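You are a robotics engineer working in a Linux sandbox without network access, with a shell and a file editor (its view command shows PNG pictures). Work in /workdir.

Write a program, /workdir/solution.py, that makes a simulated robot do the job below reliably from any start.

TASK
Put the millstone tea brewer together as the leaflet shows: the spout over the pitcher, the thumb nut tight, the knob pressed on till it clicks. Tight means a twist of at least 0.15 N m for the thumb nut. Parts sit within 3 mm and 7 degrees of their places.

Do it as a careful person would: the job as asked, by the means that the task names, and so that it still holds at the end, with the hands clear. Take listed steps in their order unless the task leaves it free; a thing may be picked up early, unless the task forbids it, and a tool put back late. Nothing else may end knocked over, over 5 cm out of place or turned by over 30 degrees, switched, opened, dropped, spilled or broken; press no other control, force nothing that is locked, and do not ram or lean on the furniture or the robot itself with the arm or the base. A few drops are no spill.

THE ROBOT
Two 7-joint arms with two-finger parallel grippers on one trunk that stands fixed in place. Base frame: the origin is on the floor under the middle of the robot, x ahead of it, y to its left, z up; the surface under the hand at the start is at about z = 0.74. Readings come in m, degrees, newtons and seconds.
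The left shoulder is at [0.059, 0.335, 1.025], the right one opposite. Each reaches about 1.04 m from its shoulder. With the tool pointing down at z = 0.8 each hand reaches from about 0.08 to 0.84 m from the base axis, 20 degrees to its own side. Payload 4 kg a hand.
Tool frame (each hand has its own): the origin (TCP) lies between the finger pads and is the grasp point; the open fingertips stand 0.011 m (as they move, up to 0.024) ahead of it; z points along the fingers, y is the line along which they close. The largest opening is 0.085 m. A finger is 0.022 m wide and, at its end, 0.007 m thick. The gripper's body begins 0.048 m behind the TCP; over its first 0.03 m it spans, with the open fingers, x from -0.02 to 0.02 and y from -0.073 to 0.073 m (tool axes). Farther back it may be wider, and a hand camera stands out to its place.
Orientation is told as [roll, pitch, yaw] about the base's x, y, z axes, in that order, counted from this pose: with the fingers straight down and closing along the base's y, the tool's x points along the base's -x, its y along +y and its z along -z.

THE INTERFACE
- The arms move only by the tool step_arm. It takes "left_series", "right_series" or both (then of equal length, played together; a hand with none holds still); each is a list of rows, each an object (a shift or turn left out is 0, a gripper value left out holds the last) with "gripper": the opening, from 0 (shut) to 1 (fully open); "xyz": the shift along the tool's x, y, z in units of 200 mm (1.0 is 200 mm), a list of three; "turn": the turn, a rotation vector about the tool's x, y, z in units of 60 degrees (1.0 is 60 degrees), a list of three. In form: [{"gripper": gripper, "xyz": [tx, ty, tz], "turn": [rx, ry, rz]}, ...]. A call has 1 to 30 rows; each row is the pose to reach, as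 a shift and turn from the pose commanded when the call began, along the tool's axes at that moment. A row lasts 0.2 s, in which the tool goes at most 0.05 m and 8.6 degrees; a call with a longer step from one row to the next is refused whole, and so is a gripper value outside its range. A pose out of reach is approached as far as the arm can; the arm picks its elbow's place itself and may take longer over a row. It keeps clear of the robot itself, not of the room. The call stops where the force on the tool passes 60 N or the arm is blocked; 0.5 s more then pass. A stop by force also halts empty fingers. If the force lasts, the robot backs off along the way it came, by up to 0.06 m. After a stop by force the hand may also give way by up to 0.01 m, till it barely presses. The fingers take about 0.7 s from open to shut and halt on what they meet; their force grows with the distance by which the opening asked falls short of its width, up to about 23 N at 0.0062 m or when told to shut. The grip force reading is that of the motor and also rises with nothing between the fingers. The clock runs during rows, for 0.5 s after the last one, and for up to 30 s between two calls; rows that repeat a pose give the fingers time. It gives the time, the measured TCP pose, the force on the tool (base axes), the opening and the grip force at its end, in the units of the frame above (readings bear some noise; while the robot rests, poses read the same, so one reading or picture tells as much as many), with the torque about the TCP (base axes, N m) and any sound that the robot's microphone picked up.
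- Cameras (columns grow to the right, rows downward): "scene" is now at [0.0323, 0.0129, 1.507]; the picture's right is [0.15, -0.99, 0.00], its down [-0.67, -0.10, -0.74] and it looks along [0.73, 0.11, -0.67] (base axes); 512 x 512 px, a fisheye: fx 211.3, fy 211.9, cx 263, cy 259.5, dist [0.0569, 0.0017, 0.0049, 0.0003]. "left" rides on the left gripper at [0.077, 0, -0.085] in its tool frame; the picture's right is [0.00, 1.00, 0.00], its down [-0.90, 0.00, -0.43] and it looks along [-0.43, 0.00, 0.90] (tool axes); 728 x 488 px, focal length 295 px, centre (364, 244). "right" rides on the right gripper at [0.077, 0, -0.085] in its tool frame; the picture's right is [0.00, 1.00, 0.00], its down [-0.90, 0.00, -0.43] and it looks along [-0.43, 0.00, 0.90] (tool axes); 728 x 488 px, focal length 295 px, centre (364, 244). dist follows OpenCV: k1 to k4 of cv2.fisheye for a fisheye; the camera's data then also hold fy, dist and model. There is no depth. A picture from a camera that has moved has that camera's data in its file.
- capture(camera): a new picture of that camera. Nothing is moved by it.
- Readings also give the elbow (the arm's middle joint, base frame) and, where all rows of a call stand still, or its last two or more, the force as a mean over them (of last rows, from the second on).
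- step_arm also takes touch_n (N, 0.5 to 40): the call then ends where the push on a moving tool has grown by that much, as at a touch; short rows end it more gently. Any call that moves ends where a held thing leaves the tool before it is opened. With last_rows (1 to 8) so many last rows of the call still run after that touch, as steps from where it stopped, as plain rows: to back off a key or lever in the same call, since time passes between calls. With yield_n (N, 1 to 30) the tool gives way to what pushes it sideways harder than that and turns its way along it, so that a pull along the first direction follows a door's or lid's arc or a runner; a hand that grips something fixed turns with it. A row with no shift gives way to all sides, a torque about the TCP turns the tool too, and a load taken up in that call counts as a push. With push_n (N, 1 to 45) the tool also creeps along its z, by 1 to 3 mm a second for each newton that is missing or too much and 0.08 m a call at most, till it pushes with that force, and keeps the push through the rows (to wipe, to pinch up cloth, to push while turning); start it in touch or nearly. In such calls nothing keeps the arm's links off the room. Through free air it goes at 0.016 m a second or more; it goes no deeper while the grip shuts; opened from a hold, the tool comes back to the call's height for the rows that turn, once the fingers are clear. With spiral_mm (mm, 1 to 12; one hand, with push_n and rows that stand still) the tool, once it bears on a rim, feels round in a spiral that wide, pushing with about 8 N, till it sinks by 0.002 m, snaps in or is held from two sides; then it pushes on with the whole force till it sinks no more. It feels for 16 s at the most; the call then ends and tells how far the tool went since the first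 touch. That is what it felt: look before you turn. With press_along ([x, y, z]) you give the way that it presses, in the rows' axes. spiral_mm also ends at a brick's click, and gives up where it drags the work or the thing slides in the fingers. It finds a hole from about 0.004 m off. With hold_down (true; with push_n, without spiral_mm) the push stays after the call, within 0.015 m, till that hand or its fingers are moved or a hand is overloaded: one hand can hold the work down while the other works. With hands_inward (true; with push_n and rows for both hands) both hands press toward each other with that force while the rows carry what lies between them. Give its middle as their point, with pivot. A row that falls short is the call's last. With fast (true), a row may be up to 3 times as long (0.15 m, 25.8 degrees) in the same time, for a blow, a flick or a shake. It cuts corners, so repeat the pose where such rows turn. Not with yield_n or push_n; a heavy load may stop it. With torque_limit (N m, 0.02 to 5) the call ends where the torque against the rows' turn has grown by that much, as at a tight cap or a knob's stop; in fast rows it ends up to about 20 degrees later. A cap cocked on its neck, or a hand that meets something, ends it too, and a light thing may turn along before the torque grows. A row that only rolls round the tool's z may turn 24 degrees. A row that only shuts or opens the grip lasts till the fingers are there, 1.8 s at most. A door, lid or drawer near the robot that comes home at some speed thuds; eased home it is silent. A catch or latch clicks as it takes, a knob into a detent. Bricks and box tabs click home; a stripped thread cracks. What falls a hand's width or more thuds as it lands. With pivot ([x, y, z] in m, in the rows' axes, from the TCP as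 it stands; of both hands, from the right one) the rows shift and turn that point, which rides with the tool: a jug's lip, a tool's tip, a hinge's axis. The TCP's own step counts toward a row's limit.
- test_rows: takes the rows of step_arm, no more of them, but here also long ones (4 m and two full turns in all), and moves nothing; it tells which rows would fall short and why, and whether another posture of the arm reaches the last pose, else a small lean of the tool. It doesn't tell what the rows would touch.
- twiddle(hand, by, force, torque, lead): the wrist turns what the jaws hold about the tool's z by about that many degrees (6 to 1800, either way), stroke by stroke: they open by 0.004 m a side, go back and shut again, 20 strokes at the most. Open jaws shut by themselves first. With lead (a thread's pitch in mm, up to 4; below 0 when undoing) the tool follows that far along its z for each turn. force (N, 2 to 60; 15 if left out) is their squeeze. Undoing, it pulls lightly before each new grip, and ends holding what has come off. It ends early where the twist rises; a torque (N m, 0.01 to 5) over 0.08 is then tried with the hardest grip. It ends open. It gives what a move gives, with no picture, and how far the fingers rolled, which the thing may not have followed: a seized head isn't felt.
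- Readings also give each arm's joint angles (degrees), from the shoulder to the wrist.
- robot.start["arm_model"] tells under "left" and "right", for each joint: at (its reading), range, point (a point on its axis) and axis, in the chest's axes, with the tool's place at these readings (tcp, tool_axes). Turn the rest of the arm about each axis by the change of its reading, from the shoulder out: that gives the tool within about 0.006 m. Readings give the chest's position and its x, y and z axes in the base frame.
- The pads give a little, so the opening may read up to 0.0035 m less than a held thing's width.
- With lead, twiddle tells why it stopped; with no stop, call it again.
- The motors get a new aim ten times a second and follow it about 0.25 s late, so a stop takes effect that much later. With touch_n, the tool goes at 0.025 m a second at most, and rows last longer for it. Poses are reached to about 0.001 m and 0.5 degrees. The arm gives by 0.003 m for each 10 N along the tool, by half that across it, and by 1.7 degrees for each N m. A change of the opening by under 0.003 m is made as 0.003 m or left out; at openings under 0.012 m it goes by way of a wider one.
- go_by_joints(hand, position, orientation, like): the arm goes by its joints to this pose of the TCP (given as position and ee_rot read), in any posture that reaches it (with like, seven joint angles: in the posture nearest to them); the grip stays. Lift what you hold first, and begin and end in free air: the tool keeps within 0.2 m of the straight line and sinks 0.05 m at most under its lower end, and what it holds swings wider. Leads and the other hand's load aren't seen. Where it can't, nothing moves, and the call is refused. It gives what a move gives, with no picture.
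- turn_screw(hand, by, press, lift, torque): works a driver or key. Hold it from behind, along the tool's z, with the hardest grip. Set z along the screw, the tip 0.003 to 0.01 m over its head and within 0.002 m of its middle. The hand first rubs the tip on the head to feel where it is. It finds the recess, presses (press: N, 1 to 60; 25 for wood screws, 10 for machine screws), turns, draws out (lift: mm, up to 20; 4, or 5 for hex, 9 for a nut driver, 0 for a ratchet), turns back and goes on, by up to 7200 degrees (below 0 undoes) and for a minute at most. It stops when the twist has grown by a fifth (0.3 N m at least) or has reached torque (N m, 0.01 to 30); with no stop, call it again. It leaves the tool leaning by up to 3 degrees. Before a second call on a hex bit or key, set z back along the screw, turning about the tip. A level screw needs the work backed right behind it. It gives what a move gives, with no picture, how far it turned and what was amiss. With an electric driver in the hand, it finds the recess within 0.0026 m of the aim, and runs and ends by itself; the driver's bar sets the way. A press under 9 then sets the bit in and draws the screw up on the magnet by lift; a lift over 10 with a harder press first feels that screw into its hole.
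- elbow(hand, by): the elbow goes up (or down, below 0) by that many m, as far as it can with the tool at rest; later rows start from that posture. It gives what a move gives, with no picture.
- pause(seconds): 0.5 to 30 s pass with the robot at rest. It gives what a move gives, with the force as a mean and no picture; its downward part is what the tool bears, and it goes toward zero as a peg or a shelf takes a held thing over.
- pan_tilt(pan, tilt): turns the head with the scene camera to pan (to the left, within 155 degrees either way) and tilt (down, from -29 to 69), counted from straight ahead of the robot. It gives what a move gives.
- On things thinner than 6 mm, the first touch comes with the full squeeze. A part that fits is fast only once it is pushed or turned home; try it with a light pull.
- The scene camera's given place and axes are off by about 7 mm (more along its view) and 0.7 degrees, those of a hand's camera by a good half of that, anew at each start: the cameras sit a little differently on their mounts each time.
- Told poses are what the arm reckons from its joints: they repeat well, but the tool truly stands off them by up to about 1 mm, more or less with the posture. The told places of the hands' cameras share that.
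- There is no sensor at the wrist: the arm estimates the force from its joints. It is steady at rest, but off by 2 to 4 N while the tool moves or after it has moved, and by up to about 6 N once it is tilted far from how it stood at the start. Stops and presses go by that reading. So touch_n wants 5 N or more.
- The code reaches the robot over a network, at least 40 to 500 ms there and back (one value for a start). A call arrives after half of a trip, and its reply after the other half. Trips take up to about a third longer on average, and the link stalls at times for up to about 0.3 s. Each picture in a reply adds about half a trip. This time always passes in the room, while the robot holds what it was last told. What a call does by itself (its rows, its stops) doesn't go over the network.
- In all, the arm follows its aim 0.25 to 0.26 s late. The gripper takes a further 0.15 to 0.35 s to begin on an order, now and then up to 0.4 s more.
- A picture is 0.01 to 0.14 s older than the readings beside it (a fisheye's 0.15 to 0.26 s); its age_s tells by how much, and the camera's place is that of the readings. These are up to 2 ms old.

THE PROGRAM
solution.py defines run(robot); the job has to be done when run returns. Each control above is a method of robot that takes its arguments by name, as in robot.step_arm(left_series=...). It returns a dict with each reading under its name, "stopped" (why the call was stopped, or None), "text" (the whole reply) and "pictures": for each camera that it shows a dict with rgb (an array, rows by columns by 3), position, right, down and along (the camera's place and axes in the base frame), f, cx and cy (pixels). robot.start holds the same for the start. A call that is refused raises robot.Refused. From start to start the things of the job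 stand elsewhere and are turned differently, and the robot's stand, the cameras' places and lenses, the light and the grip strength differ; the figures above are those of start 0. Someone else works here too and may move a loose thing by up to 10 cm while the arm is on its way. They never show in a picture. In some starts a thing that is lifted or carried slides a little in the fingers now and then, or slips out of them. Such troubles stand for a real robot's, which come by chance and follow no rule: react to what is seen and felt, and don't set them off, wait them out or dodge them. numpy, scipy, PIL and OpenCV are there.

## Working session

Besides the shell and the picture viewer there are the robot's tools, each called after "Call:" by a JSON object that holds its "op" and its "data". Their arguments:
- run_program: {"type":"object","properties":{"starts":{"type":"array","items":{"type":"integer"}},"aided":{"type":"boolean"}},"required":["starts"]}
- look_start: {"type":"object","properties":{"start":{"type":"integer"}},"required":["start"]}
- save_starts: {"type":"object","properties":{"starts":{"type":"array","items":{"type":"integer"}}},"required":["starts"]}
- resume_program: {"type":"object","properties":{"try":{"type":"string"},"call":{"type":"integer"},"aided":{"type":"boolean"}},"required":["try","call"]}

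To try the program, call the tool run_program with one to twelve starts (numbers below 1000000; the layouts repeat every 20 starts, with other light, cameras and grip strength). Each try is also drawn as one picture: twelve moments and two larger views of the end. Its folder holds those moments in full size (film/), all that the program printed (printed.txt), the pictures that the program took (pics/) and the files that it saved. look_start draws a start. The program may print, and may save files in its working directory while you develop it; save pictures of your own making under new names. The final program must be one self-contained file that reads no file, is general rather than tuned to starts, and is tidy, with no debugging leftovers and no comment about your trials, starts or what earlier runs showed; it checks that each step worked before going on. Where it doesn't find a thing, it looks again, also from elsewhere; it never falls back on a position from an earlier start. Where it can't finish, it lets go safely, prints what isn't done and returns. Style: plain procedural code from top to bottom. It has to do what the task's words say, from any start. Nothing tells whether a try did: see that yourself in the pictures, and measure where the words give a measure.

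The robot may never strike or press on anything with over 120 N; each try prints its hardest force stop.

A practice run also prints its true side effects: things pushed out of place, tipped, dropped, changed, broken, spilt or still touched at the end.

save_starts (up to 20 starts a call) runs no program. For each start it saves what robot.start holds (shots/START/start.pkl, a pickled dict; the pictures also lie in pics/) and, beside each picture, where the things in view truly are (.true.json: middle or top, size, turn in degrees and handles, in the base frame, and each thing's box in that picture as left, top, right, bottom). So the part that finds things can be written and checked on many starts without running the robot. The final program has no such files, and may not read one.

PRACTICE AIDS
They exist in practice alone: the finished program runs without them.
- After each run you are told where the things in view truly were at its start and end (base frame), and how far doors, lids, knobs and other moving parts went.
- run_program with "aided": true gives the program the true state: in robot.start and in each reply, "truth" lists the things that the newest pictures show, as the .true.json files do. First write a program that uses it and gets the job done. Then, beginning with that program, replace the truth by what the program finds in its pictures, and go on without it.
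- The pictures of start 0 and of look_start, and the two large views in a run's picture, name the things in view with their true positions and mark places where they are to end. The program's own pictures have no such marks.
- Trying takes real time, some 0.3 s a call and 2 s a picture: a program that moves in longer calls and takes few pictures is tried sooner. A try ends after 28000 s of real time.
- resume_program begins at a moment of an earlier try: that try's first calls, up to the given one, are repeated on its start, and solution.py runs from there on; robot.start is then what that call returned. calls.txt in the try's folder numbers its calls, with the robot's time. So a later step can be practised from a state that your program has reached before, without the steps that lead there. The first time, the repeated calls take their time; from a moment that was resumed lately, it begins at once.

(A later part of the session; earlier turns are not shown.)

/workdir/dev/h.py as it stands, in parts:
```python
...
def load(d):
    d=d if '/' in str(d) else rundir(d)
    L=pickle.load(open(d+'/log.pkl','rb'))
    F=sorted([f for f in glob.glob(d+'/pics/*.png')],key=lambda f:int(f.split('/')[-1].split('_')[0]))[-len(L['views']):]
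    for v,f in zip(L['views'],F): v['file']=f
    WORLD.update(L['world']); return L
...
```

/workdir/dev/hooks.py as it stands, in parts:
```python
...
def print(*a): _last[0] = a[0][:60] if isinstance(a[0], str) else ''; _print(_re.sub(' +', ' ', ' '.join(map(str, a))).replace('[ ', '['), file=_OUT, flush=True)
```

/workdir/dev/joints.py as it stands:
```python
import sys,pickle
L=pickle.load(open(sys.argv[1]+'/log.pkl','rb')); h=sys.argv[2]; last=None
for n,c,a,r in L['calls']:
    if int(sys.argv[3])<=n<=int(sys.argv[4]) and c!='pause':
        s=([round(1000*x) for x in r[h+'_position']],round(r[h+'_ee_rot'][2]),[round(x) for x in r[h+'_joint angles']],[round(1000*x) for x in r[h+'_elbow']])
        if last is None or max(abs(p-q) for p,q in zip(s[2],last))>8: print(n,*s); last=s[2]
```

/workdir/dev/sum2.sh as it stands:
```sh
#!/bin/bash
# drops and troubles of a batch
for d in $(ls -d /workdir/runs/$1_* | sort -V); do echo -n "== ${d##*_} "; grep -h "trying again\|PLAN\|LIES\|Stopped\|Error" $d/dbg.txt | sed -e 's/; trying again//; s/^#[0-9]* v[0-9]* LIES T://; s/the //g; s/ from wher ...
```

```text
truly, at the start (base frame, m): brewer base middle [0.415, 0.005, 0.749], turned -90.0 degrees; brewer pillar middle [0.238, -0.066, 0.788], turned -1.0 degrees; brewer pitcher middle [0.479, 0.167, 0.764], turned -19.0 degrees; brewer cup middle [0.345, -0.291, 0.754], turned 110.0 degrees; spouted mill bed middle [0.319, 0.189, 0.75], turned 87.0 degrees; nylon washer middle [0.311, 0.071, 0.768], turned 97.0 degrees; millstone bowl middle [0.401, -0.178, 0.771], turned 58.0 degrees; infuser basket middle [0.262, -0.143, 0.758], turned 14.0 degrees; millstone lid middle [0.502, -0.214, 0.752], turned 133.0 degrees; thumb nut middle [0.213, 0.146, 0.746], turned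 38.0 degrees; lid knob middle [0.52, -0.039, 0.75], turned 176.0 degrees; brewer leaflet middle [0.628, -0.007, 0.886], turned -89.0 degrees; boxed caddy middle [0.485, -0.42, 0.76], turned -86.0 degrees; oolong packet middle [0.385, -0.42, 0.757], turned -86.0 degrees; parts holder middle [0.316, 0.029, 0.757], turned -83.0 degrees; carton leaflet middle [0.625, -0.645, 0.886], turned -90.0 degrees
truly, at the end (base frame, m): brewer base middle [0.415, 0.005, 0.749], turned -90.0 degrees; brewer pitcher middle [0.416, -0.01, 0.778], turned -179.0 degrees; brewer cup middle [0.416, -0.075, 0.768], turned 130.0 degrees; spouted mill bed middle [0.415, 0.057, 0.832], turned -89.0 degrees; millstone bowl middle [0.415, 0.081, 0.859], turned 90.0 degrees; crank handle middle [0.415, 0.114, 0.894], turned 77.0 degrees; infuser basket middle [0.415, 0.07, 0.88], turned 47.0 degrees; millstone lid middle [0.414, 0.069, 0.904], turned 156.0 degrees; shipping carton left bottom flap middle [0.305, -0.595, 0.748], turned to 0.0 degrees (shut 90.0, open 0.0); shipping carton front bottom flap middle [0.301, -0.625, 0.742], turned to 0.0 degrees (shut 90.0, open 0.0); shipping carton left wall middle [0.385, -0.595, 0.748], turned to 2.0 degrees (shut 90.0, open 0.0); shipping carton back bottom flap middle [0.301, -0.765, 0.751], turned to 0.0 degrees (shut 90.0, open 0.0); shipping carton middle [0.385, -0.625, 0.742], turned -90.0 degrees; boxed cup pair middle [0.285, -0.42, 0.759], turned -90.0 degrees; shipping carton back wall middle [0.385, -0.765, 0.751], turned to 178.0 degrees (shut 90.0, open 0.0); oolong packet middle [0.385, -0.42, 0.757], turned -86.0 degrees
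truly, parts that move: shipping carton left top flap turns from 90 (shut) to 0 (open) degrees: 0 at the start, 0 to 0 on the way, 0 at the end; shipping carton left bottom flap turns from 90 (shut) to 0 (open) degrees: 0 at the start, 0 to 0 on the way, 0 at the end; shipping carton front bottom flap turns from 90 (shut) to 0 (open) degrees: 0 at the start, 0 to 0 on the way, 0 at the end; shipping carton left wall turns from 90 (shut) to 0 (open) degrees: 2 at the start, 2 to 2 on the way, 2 at the end; shipping carton back bottom flap turns from 90 (shut) to 0 (open) degrees: 0 at the start, 0 to 0 on the way, 0 at the end; shipping carton back wall turns from 90 (shut) to 0 (open) degrees: 178 at the start, 178 to 178 on the way, 178 at the end
real 1090 cpu 84 done 11 The brewer is put together.

start 135: the program ran to its end; ended at 929 s after 589 calls; force stops 0; side effects: none; picture: runs/038_start135/film.png
truly, at the start (base frame, m): brewer base middle [0.41, 0.098, 0.749], turned -92.0 degrees; brewer pillar middle [0.513, 0.131, 0.788], turned -104.0 degrees; brewer pitcher middle [0.489, 0.297, 0.764], turned -84.0 degrees; brewer cup middle [0.509, 0.044, 0.754], turned 96.0 degrees; spouted mill bed middle [0.282, 0.294, 0.75], turned 76.0 degrees; nylon washer middle [0.296, 0.189, 0.768], turned 94.0 degrees; millstone bowl middle [0.441, -0.135, 0.771], turned -135.0 degrees; infuser basket middle [0.249, 0.02, 0.758], turned -3.0 degrees; millstone lid middle [0.31, -0.158, 0.752], turned -82.0 degrees; thumb nut middle [0.311, -0.034, 0.746], turned 1.0 degrees; lid knob middle [0.424, 0.245, 0.75], turned 147.0 degrees; brewer leaflet middle [0.625, 0.105, 0.886], turned -90.0 degrees; boxed caddy middle [0.485, -0.32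, 0.76], turned -86.0 degrees; oolong packet middle [0.385, -0.32, 0.757], turned -86.0 degrees; boxed cup pair middle [0.285, -0.32, 0.759], turned -90.0 degrees; parts holder middle [0.299, 0.147, 0.757], turned -86.0 degrees
truly, at the end (base frame, m): brewer base middle [0.41, 0.098, 0.749], turned -92.0 degrees; brewer pitcher middle [0.409, 0.082, 0.778], turned 179.0 degrees; brewer cup middle [0.407, 0.018, 0.768], turned 154.0 degrees; spouted mill bed middle [0.412, 0.15, 0.832], turned -92.0 degrees; millstone bowl middle [0.414, 0.174, 0.859], turned 87.0 degrees; crank handle middle [0.415, 0.206, 0.894], turned 0.0 degrees; millstone lid middle [0.412, 0.163, 0.904], turned -48.0 degrees; lid knob middle [0.412, 0.163, 0.918], turned 115.0 degrees; shipping carton back bottom flap middle [0.301, -0.665, 0.751], turned to 0.0 degrees (shut 90.0, open 0.0); shipping carton front bottom flap middle [0.301, -0.525, 0.742], turned to 0.0 degrees (shut 90.0, open 0.0); shipping carton left bottom flap middle [0.305, -0.495, 0.748], turned to 0.0 degrees (shut 90.0, open 0.0); shipping carton back wall middle [0.385, -0.665, 0.751], turned to 178.0 degrees (shut 90.0, open 0.0); shipping carton left wall middle [0.385, -0.495, 0.748], turned to 2.0 degrees (shut 90.0, open 0.0); shipping carton back top flap middle [0.469, -0.665, 0.751], turned to 0.0 degrees (shut 90.0, open 0.0); shipping carton front top flap middle [0.469, -0.525, 0.742], turned to 0.0 degrees (shut 90.0, open 0.0); shipping carton left top flap middle [0.465, -0.495, 0.748], turned to 0.0 degrees (shut 90.0, open 0.0)
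truly, parts that move: shipping carton left top flap turns from 90 (shut) to 0 (open) degrees: 0 at the start, 0 to 0 on the way, 0 at the end; shipping carton back bottom flap turns from 90 (shut) to 0 (open) degrees: 0 at the start, 0 to 0 on the way, 0 at the end; shipping carton front bottom flap turns from 90 (shut) to 0 (open) degrees: 0 at the start, 0 to 0 on the way, 0 at the end; shipping carton left bottom flap turns from 90 (shut) to 0 (open) degrees: 0 at the start, 0 to 0 on the way, 0 at the end; shipping carton back wall turns from 90 (shut) to 0 (open) degrees: 178 at the start, 178 to 178 on the way, 178 at the end; shipping carton left wall turns from 90 (shut) to 0 (open) degrees: 2 at the start, 2 to 2 on the way, 2 at the end; shipping carton back top flap turns from 90 (shut) to 0 (open) degrees: 0 at the start, 0 to 0 on the way, 0 at the end; shipping carton front top flap turns from 90 (shut) to 0 (open) degrees: 0 at the start, 0 to 0 on the way, 0 at the end
real 1070 cpu 96 done 11 The brewer is put together.
```

```bash
cd /workdir; dev/sum2.sh 038; for s in 126 134; do echo $s; grep -E "snap|inspect (knob|handle)" runs/038_start$s/dbg.txt | cut -c1-150; done; grep -c snap runs/038_*/dbg.txt; grep -h "twiddle" runs/038_start124/dbg.txt | cut -c1-330 | tail -4
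```

```text
== start124 lid slipped;
== start125 base is not where it was;
== start126 
== start127 
== start128 
== start129 
== start130 pitcher is not turned as it was;
== start131 
== start132 
== start133 2 left hand has no clear way;cup is not where it was;
== start134 lid is not where it was;
== start135 
126
#484 v101 inspect handle [0.6 0.2 0.1 0.5 -0.9 0. ] 0.68 
#521 v109 inspect knob [-0.4 0.6 1.5 0.1 -0.3 0. ] 0.68 
 #525 step_arm {'touch_n': 24} [0.4635, 0.0939, 0.9519] [-1.3, -2.7, 17.1] [-0.1, -0.14, 0.13] 0.0 heard: snap
#532 v111 inspect knob [-0.4 0.9 0.5 0.1 -0.6 -0. ] 0.72 
#548 v115 inspect handle [-0.1 -0.1 0.4 0.3 -0.2 0. ] 0.65 
#548 v115 inspect knob [-0.3 0.4 0.7 -1. -0.2 -0. ] 0.72 
134
#495 v104 inspect handle [0.2 0.9 0.5 0.7 -0.1 -0. ] 0.62 
#532 v112 inspect knob [-0.4 -0.2 1.2 0.5 0. -0. ] 0.71 
 #536 step_arm {'touch_n': 24} [0.4162, 0.0696, 0.9521] [-2.2, 0.2, 16.6] [-0.17, 0.26, -0.03] 0.0 heard: snap
#543 v114 inspect knob [-0.4 0.1 0.8 0.2 -0.5 -0. ] 0.6 
#559 v118 inspect handle [-0.2 0.3 1. 0.1 -0.1 -0. ] 0.63 
#559 v118 inspect knob [-0.4 -0.3 1.2 -0.8 -0.4 0. ] 0.66 
runs/038_start124/dbg.txt:1
runs/038_start125/dbg.txt:1
runs/038_start126/dbg.txt:1
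runs/038_start127/dbg.txt:1
runs/038_start128/dbg.txt:1
runs/038_start129/dbg.txt:1
runs/038_start130/dbg.txt:1
runs/038_start131/dbg.txt:1
runs/038_start132/dbg.txt:1
runs/038_start133/dbg.txt:1
runs/038_start134/dbg.txt:1
runs/038_start135/dbg.txt:1
 #310 twiddle {'hand': 'left', 'by': 700, 'force': 20, 'torque': 0.3, 'lead': 1.0} [0.5144, 0.2687, 0.861] [0.3, 0.2, 0.0] [0.17, 0.03, 0.01] 0.0383 fingers rolled: 72.0 | strokes: 3 | stopped: the twist at the wrist rose to the torque asked for
#310 v62 twiddle [-1.2 0.2 2.1 -0.3 -0.1 -29.1] the twist at the wrist rose to the torque asked for
 #312 twiddle {'hand': 'left', 'by': 700, 'force': 20, 'torque': 0.3, 'lead': 1.0} [0.5161, 0.2686, 0.861] [-0.3, 1.3, -0.2] [-0.12, 0.05, -0.02] 0.0389 fingers rolled: 2.0 | strokes: 2 | stopped: the twist at the wrist rose to the torque asked for
#312 v62 twiddle [0.5 0.1 2.1 0.1 -0.4 140.8] the twist at the wrist rose to the torque asked for
```

```bash
cd /workdir; grep -v "askew\|TEST\|twiddle" runs/038_start133/dbg.txt | grep -E "MARK|trying|grip|fallen|SLIDE|thud|left the" | cut -c1-200; echo; grep -v "askew\|TEST\|twiddle" runs/038_start125/dbg.txt | grep -E "MARK|trying|fallen|SLIDE|thud|left the|base" | cut -c1-200
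```

```text
#66 v14 MARK pillar 115.3
#82 v17 grip knob 19.6 [-0.2 -0.3 0.1 -0.1 -0.3 -0.1] [0.3 0. -0.2 -0.1 0.6 0. ] 0.57 [485.9 243. 770.3 30. 180. ]
the left hand has no clear way; trying again
 #108 step_arm {} [0.4002, 0.2306, 0.8927] [1.3, 1.0, 0.7] [-0.29, 0.02, 0.25] 0.032 heard: thud
#141 v25 fallen knob [407.9 231.4 759.4 -167.6 179.5] 0.56 0.58
#156 v28 grip pillar 41.2 [0.2 0.1 -0.5 -0. -0.1 0.3] [-0.4 0.6 1. -0.4 0.1 -0. ] 0.6 [504.2 313.8 814.4 27.4 180. ]
#179 v33 MARK pitcher 302.8
#193 v36 grip pitcher 48.8 [-0.2 -0.1 0. -0. 0.1 0.1] [0.3 0.1 -0. -0.2 0.4 0.2] 0.41 [416.7 265.7 775.2 120.3 180. ]
#216 v41 MARK cup 353.8
#248 v48 grip knob 19.2 [-1.1 0.1 -0. -0.1 0.1 0.2] [0.2 -0.2 -0.8 -0.2 -2.2 -0. ] 0.44 [407.2 241.3 768.8 -88.1 136. ]
#290 v57 fallen knob [443.6 308.5 748.1 -5.6 88.4] 0.65 0.52
the left hand has no clear way; trying again
the cup is not where it was; trying again
#390 v66 grip cup 47.6 [-0.4 -0.2 -0.1 -0.2 -0.2 0.2] [0.2 -0.2 -0.6 -0.2 -0.8 -0. ] 0.43 [446.3 -67.7 773.3 134.2 180. ]
#413 v71 MARK bed 609.3
#427 v74 grip knob 19.6 [-0.5 0.1 0.3 0.2 -0.1 0.1] [-1.5 -0.2 -0.2 0. -4.3 0. ] 0.32 [448.3 286.6 768. 99.9 147. ]
#468 v83 fallen knob [436. 285.6 740.1 -43.8 1.6] 0.61 0.65
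#485 v86 grip bed 4.8 [0.6 -1. -0.1 -0. 0. -0.4] [0.5 -0.5 -0.4 0.8 -1.5 -0. ] 0.43 [262.4 262.3 772.5 -30. 180. ]
#508 v91 MARK washer 760.1
#522 v94 grip washer 28.8 [0.8 -0.4 0.5 -0.1 0.1 0.2] [0.4 -0. -0.5 -0. 0.5 0. ] 0.52 [307.9 132. 788.9 -123. 180. ]
#545 v99 MARK nut 804.8
#559 v102 grip nut 25.2 [-0.1 -0.8 0.1 0.1 0.2 -0. ] [-0.3 -0. 0.4 0.1 -0.2 -0. ] 0.67 [231. 170.9 765.9 -80. 180. ]
#610 v111 MARK bowl 1104.0
#624 v114 grip bowl 59.6 [-0.5 0.8 -0. -0.4 -0.1 0.2] [-0.1 0.1 0.6 -0.1 0.1 -0. ] 0.45 [361.6 -158.4 795. 127.5 180. ]
#647 v119 MARK basket 1156.2
#662 v122 grip basket 56.8 [0.2 -0. -0.4 -0.4 0. 0.1] [0.3 -0.2 -0.1 0. 0.5 -0. ] 0.5 [269. -42.8 788.9 -120.1 180. ]
#685 v127 MARK lid 1206.5
#701 v130 grip lid 57.6 [0.1 -0.3 -0. -0.2 -0.1 0.1] [-0.8 -0.2 1.6 0.3 -0.3 -0. ] 0.56 [230.9 -143. 767.8 100.4 180. ]
#725 v135 MARK handle 1267.0
#739 v138 grip handle 14.4 [0.1 -0.1 0.6 -0.1 -0. -0. ] [-1.2 0.3 1.9 -0.4 -0.2 -0. ] 0.53 [325.7 -2.4 796.5 58.8 180. ]
#754 v141 SLIDE? [-1.6 0. 1.4 -0.2 0.2 -0. ] 0.4 0.38
#762 v143 MARK knob 1320.1
#776 v146 grip knob 19.6 [0.6 -0. 0.1 -0.3 0.1 -0.1] [0.1 0. -0. -0.1 0.3 -0. ] 0.52 [435.6 285.1 770.2 156.1 180. ]

#40 v8 MARK pillar 57.3
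#111 v21 relocate base [464.4 147.8 740. -88.8 0. ] 0.21 [-2.6 2.4 -0.3] 
the base is not where it was; trying again
#115 v22 SLIDE? [0.9 -0.6 -0.4 0.1 0.5 0.5] 0.42 0.42
#206 v41 relocate base [465.9 80.3 739.8 -88.9 0. ] 0.83 [0. -0.3 -0. ] 
#221 v44 MARK pitcher 386.4
#245 v49 relocate base [465.8 80.3 739.9 -88.9 0. ] 0.84 [-0.1 0. 0. ] 
#259 v52 MARK cup 444.2
#282 v57 relocate base [465.7 80.3 739.9 -88.9 0. ] 0.83 [-0.1 -0. -0. ] 
#296 v60 MARK bed 495.2
#335 v68 MARK washer 572.8
#364 v74 SLIDE? [-5.1 -0.4 7.4 5.9 -5.6 0.3] 0.43 0.41
#372 v76 MARK nut 623.1
#437 v88 MARK bowl 915.2
#475 v96 MARK basket 974.4
#513 v104 MARK lid 1030.5
#550 v112 MARK handle 1083.8
#579 v118 SLIDE? [-0.8 -0. 1.9 0. 0.8 -0. ] 0.39 0.37
#587 v120 MARK knob 1140.8
```

```bash
cd /workdir; sed -n 1,45p runs/038_start133/dbg.txt | grep -v askew | cut -c1-175; python3 dev/joints.py runs/038_start133 left 0 110
```

```text
#66 v14 MARK pillar 115.3
#76 v16 relocate knob [485.9 243. 740. 0. 0. ] 0.83 [0. 0.5 0. ] 
#82 v17 grip knob 19.6 [-0.2 -0.3 0.1 -0.1 -0.3 -0.1] [0.3 0. -0.2 -0.1 0.6 0. ] 0.57 [485.9 243. 770.3 30. 180. ]
 #84 TEST left hand would fall short: row 6 (row 6: joint 1 at its end (1 is at the shoulder); short by 0.058 m and 5.0 degrees; another posture of the arm reac
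 #85 TEST left hand would fall short: row 8 (row 8: joint 1 at its end (1 is at the shoulder); short by 0.058 m and 0.0 degrees; another posture of the arm reac
 #86 TEST left hand would fall short: row 8 (row 8: joint 1 at its end (1 is at the shoulder); short by 0.054 m and 0.0 degrees; another posture of the arm reac
 #87 TEST left hand would fall short: row 7, 8, 9 (row 7: joint 1 at its end (1 is at the shoulder); short by 0.002 m and 3.0 degrees; another posture of the ar
 #88 TEST left hand would fall short: row 6 (row 6: joint 1 at its end (1 is at the shoulder); short by 0.057 m and 6.0 degrees; another posture of the arm reac
 #89 TEST left hand would fall short: row 7 (row 7: joint 1 at its end (1 is at the shoulder); short by 0.058 m and 0.0 degrees; another posture of the arm reac
 #90 TEST left hand would fall short: row 8 (row 8: joint 1 at its end (1 is at the shoulder); short by 0.053 m and 0.0 degrees; another posture of the arm reac
 #91 TEST left hand would fall short: row 7, 8, 9 (row 7: joint 1, 4 at its end (1 is at the shoulder); short by 0.002 m and 18.0 degrees; another posture of th
the left hand has no clear way; trying again
 #96 TEST left hand would fall short: row 9, 10 (row 9: joint 1 at its end (1 is at the shoulder); short by 0.017 m and 2.0 degrees; another posture of the arm 
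 #97 TEST left hand would fall short: row 11, 12 (row 11: joint 1 at its end (1 is at the shoulder); short by 0.017 m and 0.0 degrees; another posture of the ar
 #98 TEST left hand would fall short: row 11, 12, 13 (row 11: joint 1 at its end (1 is at the shoulder); short by 0.007 m and 0.0 degrees; another posture of th
 #99 TEST left hand would fall short: row 9, 10, 11, 12, 13, 14 (row 9: joint 1, 4 at its end (1 is at the shoulder); short by 0.039 m and 0.0 degrees; another 
 #100 TEST left hand would fall short: row 9, 10 (row 9: joint 1 at its end (1 is at the shoulder); short by 0.018 m and 3.0 degrees; another posture of the arm 
 #101 TEST left hand would fall short: row 11, 12 (row 11: joint 1 at its end (1 is at the shoulder); short by 0.018 m and 0.0 degrees; another posture of the ar
 #102 TEST left hand would fall short: row 11, 12, 13 (row 11: joint 1 at its end (1 is at the shoulder); short by 0.006 m and 0.0 degrees; another posture of th
 #103 TEST left hand would fall short: row 9, 10, 11, 12, 13, 14 (row 9: joint 1, 4 at its end (1 is at the shoulder); short by 0.042 m and 0.0 degrees; another 
go_by_joints was refused: it found no way there; nothing moved
 #108 step_arm {} [0.4002, 0.2306, 0.8927] [1.3, 1.0, 0.7] [-0.29, 0.02, 0.25] 0.032 heard: thud
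#141 v25 fallen knob [407.9 231.4 759.4 -167.6 179.5] 0.56 0.58
#149 v27 relocate pillar [504.2 313.8 740. 17.4 0. ] 0.76 [0.2 0.4 0.8] 
#156 v28 grip pillar 41.2 [0.2 0.1 -0.5 -0. -0.1 0.3] [-0.4 0.6 1. -0.4 0.1 -0. ] 0.6 [504.2 313.8 814.4 27.4 180. ]
#165 v30 check pillar 41.2 [0.7 -0.4 -0.4 -0. 0.2 1.2] 2.52 0.39 0.56 
#165 v30 relocate base [405.5 98.7 740. -87.4 0. ] 0.88 [0.8 0.7 0.1] 
 #169 step_arm {'touch_n': 6} [0.4024, 0.1632, 0.8218] [1.8, -0.8, 0.4] [0.2, 0.03, 0.22] 0.0412 stopped in row 5 (left hand): touch
#169 v30 down [0.4 -0.2 0.4 -0.1 0.1 0.1]
#171 v31 check pillar 41.2 [-0.4 -0. 0. -0. -0. -0.3] 1.14 0.42 0.56 
#179 v33 inspect pillar [-0.1 0.4 -0.7 -0. 0.2 2. ] 0.74 
#179 v33 relocate pillar [402.8 163. 747.9 -85.2 0. ] 0.75 [0.3 -0.1 0.2] 
#179 v33 MARK pitcher 302.8
#187 v35 relocate pitcher [416.7 265.7 740.1 160.3 0. ] 0.78 [0.8 0.2 -0.7] 
#193 v36 grip pitcher 48.8 [-0.2 -0.1 0. -0. 0.1 0.1] [0.3 0.1 -0. -0.2 0.4 0.2] 0.41 [416.7 265.7 775.2 120.3 180. ]
#202 v38 check pitcher 48.8 [-0.5 0.1 0.2 0.2 -0.4 1.1] 2.65 0.33 0.36 
#202 v38 relocate base [405.5 99.3 739.8 -87.3 0. ] 0.81 [0. 0.6 0.1] 
#206 v38 down [-0.2 -0.3 -0.2 -0.1 0.2 0.1]
#208 v39 check pitcher 48.8 [0.2 -0.1 -0.3 -0. 0. -0.3] 0.91 0.33 0.35 
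#216 v41 inspect pitcher [0.3 0.2 -0. 0.1 -0.4 0.1] 0.69 
#216 v41 relocate pitcher [406.4 83.5 754. -176.8 0. ] 0.69 [-0.2 -0.1 0.4] 
#216 v41 MARK cup 353.8
#241 v47 relocate knob [407.6 231.6 760. -167.6 180. ] 0.73 [-0.3 0.1 0. ] 
1 [427, 171, 1070] 0 [-1, 15, -32, 87, 8, 80, 148] [166, 337, 1432]
14 [402, 0, 1090] -21 [22, 27, -38, 69, 16, 89, 144] [236, 267, 1402]
18 [340, 284, 930] 11 [-14, 8, -26, 124, 4, 50, 155] [110, 349, 1442]
22 [352, 97, 930] -12 [11, 21, -36, 109, 15, 55, 138] [205, 307, 1419]
26 [369, -117, 930] 6 [41, 40, -27, 75, 18, 69, 106] [267, 159, 1349]
30 [382, -99, 930] 89 [50, 36, -6, 77, 4, 66, 35] [224, 143, 1364]
34 [313, 42, 930] 170 [58, 18, 13, 109, -5, 54, -34] [133, 222, 1425]
38 [333, 206, 930] -109 [52, 8, 32, 122, -6, 51, -88] [105, 282, 1440]
42 [220, 613, 959] 120 [54, -32, 90, 116, 35, 68, 81] [-58, 515, 1384]
70 [536, 272, 960] 30 [145, -49, 102, 88, 48, 82, 104] [323, 499, 1307]
74 [487, 242, 802] 30 [150, -57, 113, 109, 61, 61, 86] [368, 493, 1261]
93 [486, 240, 1089] 30 [144, -37, 94, 80, 37, 96, 105] [270, 465, 1364]
94 [400, 231, 1090] 30 [132, -30, 83, 94, 29, 91, 100] [202, 474, 1394]
95 [400, 230, 1090] 40 [144, -8, 124, 94, 7, 82, 118] [113, 349, 1442]
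105 [400, 230, 997] 40 [148, -14, 125, 107, 12, 66, 112] [148, 368, 1435]
106 [400, 230, 901] 40 [156, -24, 131, 117, 23, 50, 102] [215, 383, 1413]
109 [400, 231, 1091] 40 [144, -8, 123, 94, 7, 82, 119] [112, 350, 1442]
```

```bash
cd /workdir; grep -c TEST runs/038_*/dbg.txt runs/033_*/dbg.txt | tr '\n' ' '; echo; grep -h TEST runs/038_*/dbg.txt runs/033_*/dbg.txt | sed 's/.*(row [0-9]*: //; s/short by.*//' | sort | uniq -c
```

```text
runs/038_start124/dbg.txt:0 runs/038_start125/dbg.txt:0 runs/038_start126/dbg.txt:0 runs/038_start127/dbg.txt:0 runs/038_start128/dbg.txt:0 runs/038_start129/dbg.txt:0 runs/038_start130/dbg.txt:0 runs/038_start131/dbg.txt:0 runs/038_start132/dbg.txt:0 runs/038_start133/dbg.txt:72 runs/038_start134/dbg.txt:0 runs/038_start135/dbg.txt:0 runs/033_start112/dbg.txt:0 runs/033_start113/dbg.txt:0 runs/033_start114/dbg.txt:0 runs/033_start115/dbg.txt:0 runs/033_start116/dbg.txt:0 runs/033_start117/dbg.txt:0 runs/033_start118/dbg.txt:0 runs/033_start119/dbg.txt:0 runs/033_start120/dbg.txt:0 runs/033_start121/dbg.txt:0 runs/033_start122/dbg.txt:0 runs/033_start123/dbg.txt:0 
     69 joint 1 at its end (1 is at the shoulder); 
      3 joint 1, 4 at its end (1 is at the shoulder); 
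```

```bash
cd /workdir; cat > /tmp/j2.py <<'E'
import pickle,glob,re
import numpy as np
n=0
for d in sorted(glob.glob('runs/0[23]*/log.pkl')):
    try: L=pickle.load(open(d,'rb'))
    except Exception as e: continue
    if len(L['calls'])<100: continue
    n+=1
    for h in ('left','right'):
        J=np.array([c[3][h+'_joint angles'] for c in L['calls']])
        if J[:,1].min()<-4 or np.abs(J[:,0]).max()>110 or np.abs(J[:,2]).max()>130:
            print(d[5:-8],h,'j1',J[:,0].min().round(),J[:,0].max().round(),'j2',J[:,1].min().round(),'j3',J[:,2].min().round(),J[:,2].max().round(),'share flipped',(J[:,1]<-4).mean().round(2))
    prev=None
    for c in L['calls']:
        if c[1]=='go_by_joints':
            h=c[2]['hand']; print('     GBJ',d[5:-8],c[0],h,np.round(prev[h+'_joint angles']),'->',np.round(c[3][h+'_joint angles']),np.round(c[2]['like']),c[3][h+'_grip_width'])
        prev=c[3]
print(n)
E
python3 /tmp/j2.py; python3 dev/joints.py runs/038_start133 left 290 395
```

```text
020_start32 left j1 -6.0 60.0 j2 -30.0 j3 -55.0 90.0 share flipped 0.0
020_start41 left j1 -78.0 64.0 j2 -31.0 j3 -69.0 88.0 share flipped 0.0
020_start50 right j1 -115.0 39.0 j2 8.0 j3 -77.0 -10.0 share flipped 0.0
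020_start61 left j1 -77.0 44.0 j2 -27.0 j3 -70.0 91.0 share flipped 0.0
022_start1 left j1 -68.0 92.0 j2 -7.0 j3 -60.0 146.0 share flipped 0.0
022_start10 left j1 -117.0 56.0 j2 9.0 j3 -101.0 45.0 share flipped 0.0
022_start11 left j1 -38.0 76.0 j2 -34.0 j3 -64.0 89.0 share flipped 0.15
022_start11 right j1 -116.0 59.0 j2 11.0 j3 -102.0 -9.0 share flipped 0.0
022_start2 left j1 -114.0 100.0 j2 8.0 j3 -107.0 52.0 share flipped 0.0
022_start3 left j1 -37.0 73.0 j2 -34.0 j3 -91.0 88.0 share flipped 0.0
022_start4 right j1 -119.0 56.0 j2 8.0 j3 -98.0 20.0 share flipped 0.0
022_start5 left j1 -162.0 70.0 j2 -58.0 j3 -175.0 54.0 share flipped 0.17
022_start5 right j1 -110.0 88.0 j2 8.0 j3 -121.0 49.0 share flipped 0.0
022_start6 left j1 -119.0 54.0 j2 17.0 j3 -93.0 34.0 share flipped 0.0
022_start6 right j1 -117.0 93.0 j2 15.0 j3 -100.0 31.0 share flipped 0.0
023_start1 left j1 -76.0 84.0 j2 -38.0 j3 -78.0 83.0 share flipped 0.08
023_start10 left j1 -120.0 56.0 j2 8.0 j3 -105.0 46.0 share flipped 0.0
023_start12 right j1 -116.0 40.0 j2 9.0 j3 -88.0 -2.0 share flipped 0.0
023_start13 left j1 -77.0 85.0 j2 -29.0 j3 -83.0 92.0 share flipped 0.0
023_start13 right j1 -130.0 69.0 j2 -89.0 j3 -158.0 90.0 share flipped 0.14
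023_start3 left j1 -110.0 53.0 j2 8.0 j3 -123.0 36.0 share flipped 0.0
023_start6 right j1 -114.0 52.0 j2 16.0 j3 -107.0 -10.0 share flipped 0.0
032_start12 left j1 -114.0 65.0 j2 11.0 j3 -106.0 44.0 share flipped 0.0
032_start12 right j1 -116.0 40.0 j2 9.0 j3 -88.0 -2.0 share flipped 0.0
032_start13 left j1 -41.0 58.0 j2 -32.0 j3 -62.0 90.0 share flipped 0.0
032_start13 right j1 -122.0 -33.0 j2 -72.0 j3 -155.0 -63.0 share flipped 0.31
032_start14 left j1 -4.0 175.0 j2 -80.0 j3 -20.0 128.0 share flipped 0.29
     GBJ 032_start14 258 left [126. -40.  59. 104.  34.  98. 113.] -> [ 22.  -4.   5. 102.   0.  82. 123.] [ 41.  22.  -7.  83.   3.  76. 132.] 0.0488
032_start19 left j1 -118.0 44.0 j2 9.0 j3 -96.0 25.0 share flipped 0.0
032_start19 right j1 -120.0 68.0 j2 4.0 j3 -92.0 2.0 share flipped 0.0
032_start21 left j1 -59.0 67.0 j2 -30.0 j3 -58.0 88.0 share flipped 0.0
032_start22 left j1 -112.0 42.0 j2 8.0 j3 -96.0 18.0 share flipped 0.0
032_start23 left j1 -26.0 79.0 j2 -28.0 j3 -62.0 93.0 share flipped 0.0
032_start23 right j1 -117.0 49.0 j2 10.0 j3 -98.0 -8.0 share flipped 0.0
033_start114 left j1 17.0 98.0 j2 -23.0 j3 -11.0 100.0 share flipped 0.54
033_start114 right j1 -42.0 71.0 j2 -33.0 j3 -42.0 89.0 share flipped 0.0
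033_start121 left j1 -63.0 51.0 j2 -31.0 j3 -57.0 89.0 share flipped 0.0
034_start1 left j1 -51.0 76.0 j2 -22.0 j3 -55.0 98.0 share flipped 0.75
034_start16 right j1 -119.0 54.0 j2 8.0 j3 -82.0 9.0 share flipped 0.0
034_start6 left j1 -23.0 90.0 j2 -23.0 j3 -44.0 100.0 share flipped 0.01
034_start9 right j1 -112.0 54.0 j2 11.0 j3 -115.0 -6.0 share flipped 0.0
036_start43 left j1 -151.0 57.0 j2 -50.0 j3 -156.0 47.0 share flipped 0.16
     GBJ 036_start43 680 left [ -48.   90. -125.   93.   21.   98.   55.] -> [-38.  -5. -49. 101.  -4.  82. 130.] [ -4.  18. -21.  82.   7.  81. 163.] 0.014
036_start46 left j1 -112.0 84.0 j2 4.0 j3 -114.0 92.0 share flipped 0.0
036_start46 right j1 -111.0 92.0 j2 -31.0 j3 -82.0 92.0 share flipped 0.0
036_start51 left j1 -32.0 66.0 j2 -27.0 j3 -63.0 96.0 share flipped 0.0
036_start68 left j1 -48.0 160.0 j2 -63.0 j3 -72.0 150.0 share flipped 0.19
     GBJ 036_start68 494 left [120. -35.  61. 104.  30.  93.   2.] -> [-24.  -4. -36. 101.  -2.  82. 128.] [-30.  26. -60.  85.  23.  81. 149.] 0.0387
036_start70 right j1 -24.0 176.0 j2 -77.0 j3 14.0 128.0 share flipped 0.89
037_start47 left j1 -36.0 134.0 j2 -42.0 j3 -60.0 77.0 share flipped 0.01
     GBJ 037_start47 5 left [134. -35.  77.  94.  34.  94. 123.] -> [-12.   8. -33.  91.   5.  82. 119.] [-10  20 -30  85  10  80 115] 0.0853
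037_start70 right j1 -61.0 133.0 j2 -40.0 j3 -39.0 80.0 share flipped 0.01
     GBJ 037_start70 4 right [133. -32.  80.  94.  32.  92. 127.] -> [-12.   8. -33.  92.   4.  82. 119.] [-10  20 -30  85  10  80 115] 0.0851
038_start124 left j1 -37.0 141.0 j2 -45.0 j3 -53.0 82.0 share flipped 0.01
     GBJ 038_start124 3 left [135. -38.  74.  94.  37.  97. 120.] -> [-14.   8. -35.  91.   5.  82. 119.] [-10  20 -30  85  10  80 115] 0.0851
038_start126 right j1 -120.0 48.0 j2 18.0 j3 -84.0 -2.0 share flipped 0.0
038_start130 right j1 -119.0 38.0 j2 9.0 j3 -85.0 -17.0 share flipped 0.0
038_start132 left j1 -1.0 66.0 j2 -28.0 j3 -49.0 94.0 share flipped 0.0
038_start132 right j1 -117.0 -37.0 j2 24.0 j3 -91.0 -75.0 share flipped 0.0
038_start133 left j1 -145.0 174.0 j2 -99.0 j3 -153.0 140.0 share flipped 0.49
038_start133 right j1 -98.0 90.0 j2 -28.0 j3 -71.0 93.0 share flipped 0.43
     GBJ 038_start133 95 left [132. -30.  83.  94.  29.  91. 100.] -> [144.  -8. 124.  94.   7.  82. 118.] [-10  20 -30  85  10  80 115] 0.0196
     GBJ 038_start133 350 left [136. -40.  73.  94.  38.  98.  91.] -> [-14.   8. -35.  91.   5.  82. 118.] [-10  20 -30  85  10  80 115] 0.0852
038_start134 right j1 -26.0 77.0 j2 -48.0 j3 -14.0 77.0 share flipped 0.0
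94
347 [462, 307, 895] 28 [134, -65, 82, 109, 64, 88, 88] [332, 595, 1206]
348 [462, 308, 1091] 28 [132, -46, 75, 86, 45, 103, 103] [268, 543, 1322]
349 [400, 229, 1089] 28 [136, -40, 73, 94, 38, 98, 91] [257, 506, 1352]
350 [400, 230, 1090] 40 [-14, 8, -35, 91, 5, 82, 118] [113, 350, 1442]
353 [466, 4, 871] 70 [24, 41, -25, 85, 19, 58, 56] [313, 225, 1344]
362 [462, -56, 955] -12 [22, 45, -46, 68, 32, 78, 127] [337, 226, 1324]
366 [450, -36, 954] 73 [28, 38, -27, 74, 17, 72, 52] [288, 213, 1359]
370 [430, -46, 955] 158 [42, 34, -6, 77, 3, 69, -26] [238, 179, 1375]
374 [439, -67, 955] -117 [54, 37, 15, 72, -9, 72, -103] [212, 128, 1361]
378 [403, -25, 870] 134 [38, 36, -13, 91, 9, 54, -8] [260, 184, 1365]
382 [446, -68, 807] 134 [39, 48, -12, 81, 11, 52, -8] [305, 137, 1308]
393 [395, 78, 860] 103 [21, 30, -23, 107, 16, 45, 25] [260, 260, 1388]
```

```bash
cd /workdir; cat > solution.py <<'E'
import numpy as np
def run(robot):
    def show(tag, r): print(tag, r["left_position"], r["left_ee_rot"], r["left_joint angles"], r["left_grip_width"], r["clock"], r["stopped"])
    show("start", robot.start)
    like=[-10, 20, -30, 85, 10, 80, 115]
    def gbj(tag, p, yaw, like):
        try: show(tag, robot.go_by_joints(hand="left", position=p, orientation=[0,0,yaw], like=like))
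        except robot.Refused as e: print(tag, "refused", e)
    gbj("old home", [0.33,0.25,1.09], 40, like)
    gbj("flip", [0.40,0.23,1.09], 30, [132,-30,83,94,29,91,100])
    gbj("mid home", [0.355,0.25,1.09], 40, like)
    gbj("flip", [0.40,0.23,1.09], 30, [132,-30,83,94,29,91,100])
    gbj("new home", [0.40,0.23,1.09], 40, like)
    gbj("old home", [0.33,0.25,1.09], 40, like)
    gbj("new home", [0.40,0.23,1.09], 40, like)
    gbj("new home again", [0.40,0.23,1.09], 40, like)
E
```

```text
(no output)
```

Call:
{"op": "resume_program", "data": {"try": "038_start133", "call": 94}}

```text
start 133: the program ran to its end; ended at 206 s after 8 calls; force stops 0; side effects: mb knob is still touched; picture: runs/039_start133/film.png
truly, at the start (base frame, m): brewer base middle [0.406, 0.099, 0.749], turned -87.0 degrees; brewer pillar middle [0.505, 0.314, 0.788], turned 107.0 degrees; brewer pitcher middle [0.417, 0.266, 0.764], turned 159.0 degrees; brewer cup middle [0.446, -0.068, 0.754], turned -103.0 degrees; spouted mill bed middle [0.297, 0.3, 0.75], turned 0.0 degrees; nylon washer middle [0.309, 0.132, 0.768], turned 93.0 degrees; millstone bowl middle [0.373, -0.162, 0.771], turned -23.0 degrees; crank handle middle [0.326, -0.002, 0.766], turned 171.0 degrees; infuser basket middle [0.27, -0.043, 0.758], turned -92.0 degrees; millstone lid middle [0.23, -0.143, 0.752], turned 5.0 degrees; thumb nut middle [0.232, 0.171, 0.746], turned -93.0 degrees; lid knob middle [0.487, 0.243, 0.75], turned -45.0 degrees; boxed caddy middle [0.485, -0.32, 0.76], turned -86.0 degrees; oolong packet middle [0.385, -0.32, 0.757], turned -86.0 degrees; carton leaflet middle [0.625, -0.545, 0.886], turned -90.0 degrees; brewer leaflet middle [0.616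, 0.057, 0.886], turned -86.0 degrees
truly, at the end (base frame, m): brewer base middle [0.406, 0.099, 0.749], turned -87.0 degrees; brewer pillar middle [0.505, 0.314, 0.788], turned 107.0 degrees; brewer pitcher middle [0.417, 0.266, 0.764], turned 159.0 degrees; brewer cup middle [0.446, -0.068, 0.754], turned -103.0 degrees; spouted mill bed middle [0.297, 0.3, 0.75], turned 0.0 degrees; nylon washer middle [0.309, 0.132, 0.768], turned 93.0 degrees; millstone bowl middle [0.373, -0.162, 0.771], turned -23.0 degrees; crank handle middle [0.326, -0.002, 0.766], turned 171.0 degrees; infuser basket middle [0.27, -0.043, 0.758], turned -92.0 degrees; millstone lid middle [0.23, -0.143, 0.752], turned 5.0 degrees; thumb nut middle [0.232, 0.171, 0.746], turned -93.0 degrees; lid knob middle [0.401, 0.23, 1.069], turned -36.0 degrees; shipping carton back bottom flap middle [0.301, -0.665, 0.751], turned to 0.0 degrees (shut 90.0, open 0.0); shipping carton front bottom flap middle [0.301, -0.525, 0.742], turned to 0.0 degrees (shut 90.0, open 0.0); shipping carton left bottom flap middle [0.305, -0.495, 0.748], turned to 0.0 degrees (shut 90.0, open 0.0); shipping carton back wall middle [0.385, -0.665, 0.751], turned to 178.0 degrees (shut 90.0, open 0.0)
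truly, parts that move: shipping carton back bottom flap turns from 90 (shut) to 0 (open) degrees: 0 at the start, 0 to 0 on the way, 0 at the end; shipping carton front bottom flap turns from 90 (shut) to 0 (open) degrees: 0 at the start, 0 to 0 on the way, 0 at the end; shipping carton left bottom flap turns from 90 (shut) to 0 (open) degrees: 0 at the start, 0 to 0 on the way, 0 at the end; shipping carton back wall turns from 90 (shut) to 0 (open) degrees: 178 at the start, 178 to 178 on the way, 178 at the end
start [0.3996, 0.2309, 1.0899] [0.2, 0.1, 30.3] [131.6, -29.6, 82.6, 93.7, 29.3, 90.6, 99.8] 0.0196 164.5 None
old home [0.33, 0.25, 1.0895] [-0.2, 0.1, 39.9] [14.3, -4.0, -1.6, 102.3, -0.3, 81.6, 124.3] 0.0196 171.1 None
flip [0.4003, 0.2299, 1.0896] [-0.2, -0.2, 30.0] [131.4, -29.9, 81.9, 94.0, 29.7, 90.4, 99.6] 0.0196 177.6 None
mid home [0.355, 0.2503, 1.09] [0.2, 0.0, 40.0] [12.6, -0.6, -2.3, 99.0, 0.0, 81.7, 125.1] 0.0196 185.5 None
flip [0.3998, 0.2301, 1.09] [0.2, 0.1, 30.3] [132.0, -30.1, 82.2, 93.6, 29.7, 91.0, 99.2] 0.0196 191.8 None
new home [0.3993, 0.2301, 1.0899] [0.2, -0.2, 40.1] [-12.9, 7.9, -33.9, 91.3, 4.7, 82.2, 118.4] 0.0196 199.8 None
old home [0.3297, 0.2498, 1.0896] [0.2, 0.0, 40.0] [7.8, -3.8, -7.8, 102.0, -0.4, 81.8, 124.4] 0.0196 202.2 None
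new home [0.3999, 0.2296, 1.09] [-0.1, 0.0, 39.9] [-14.6, 8.1, -35.7, 91.3, 4.7, 82.0, 118.6] 0.0196 204.4 None
new home again [0.3999, 0.2299, 1.09] [-0.1, -0.1, 39.9] [-14.5, 8.0, -35.6, 91.3, 4.7, 82.0, 118.7] 0.0196 205.5 None
```

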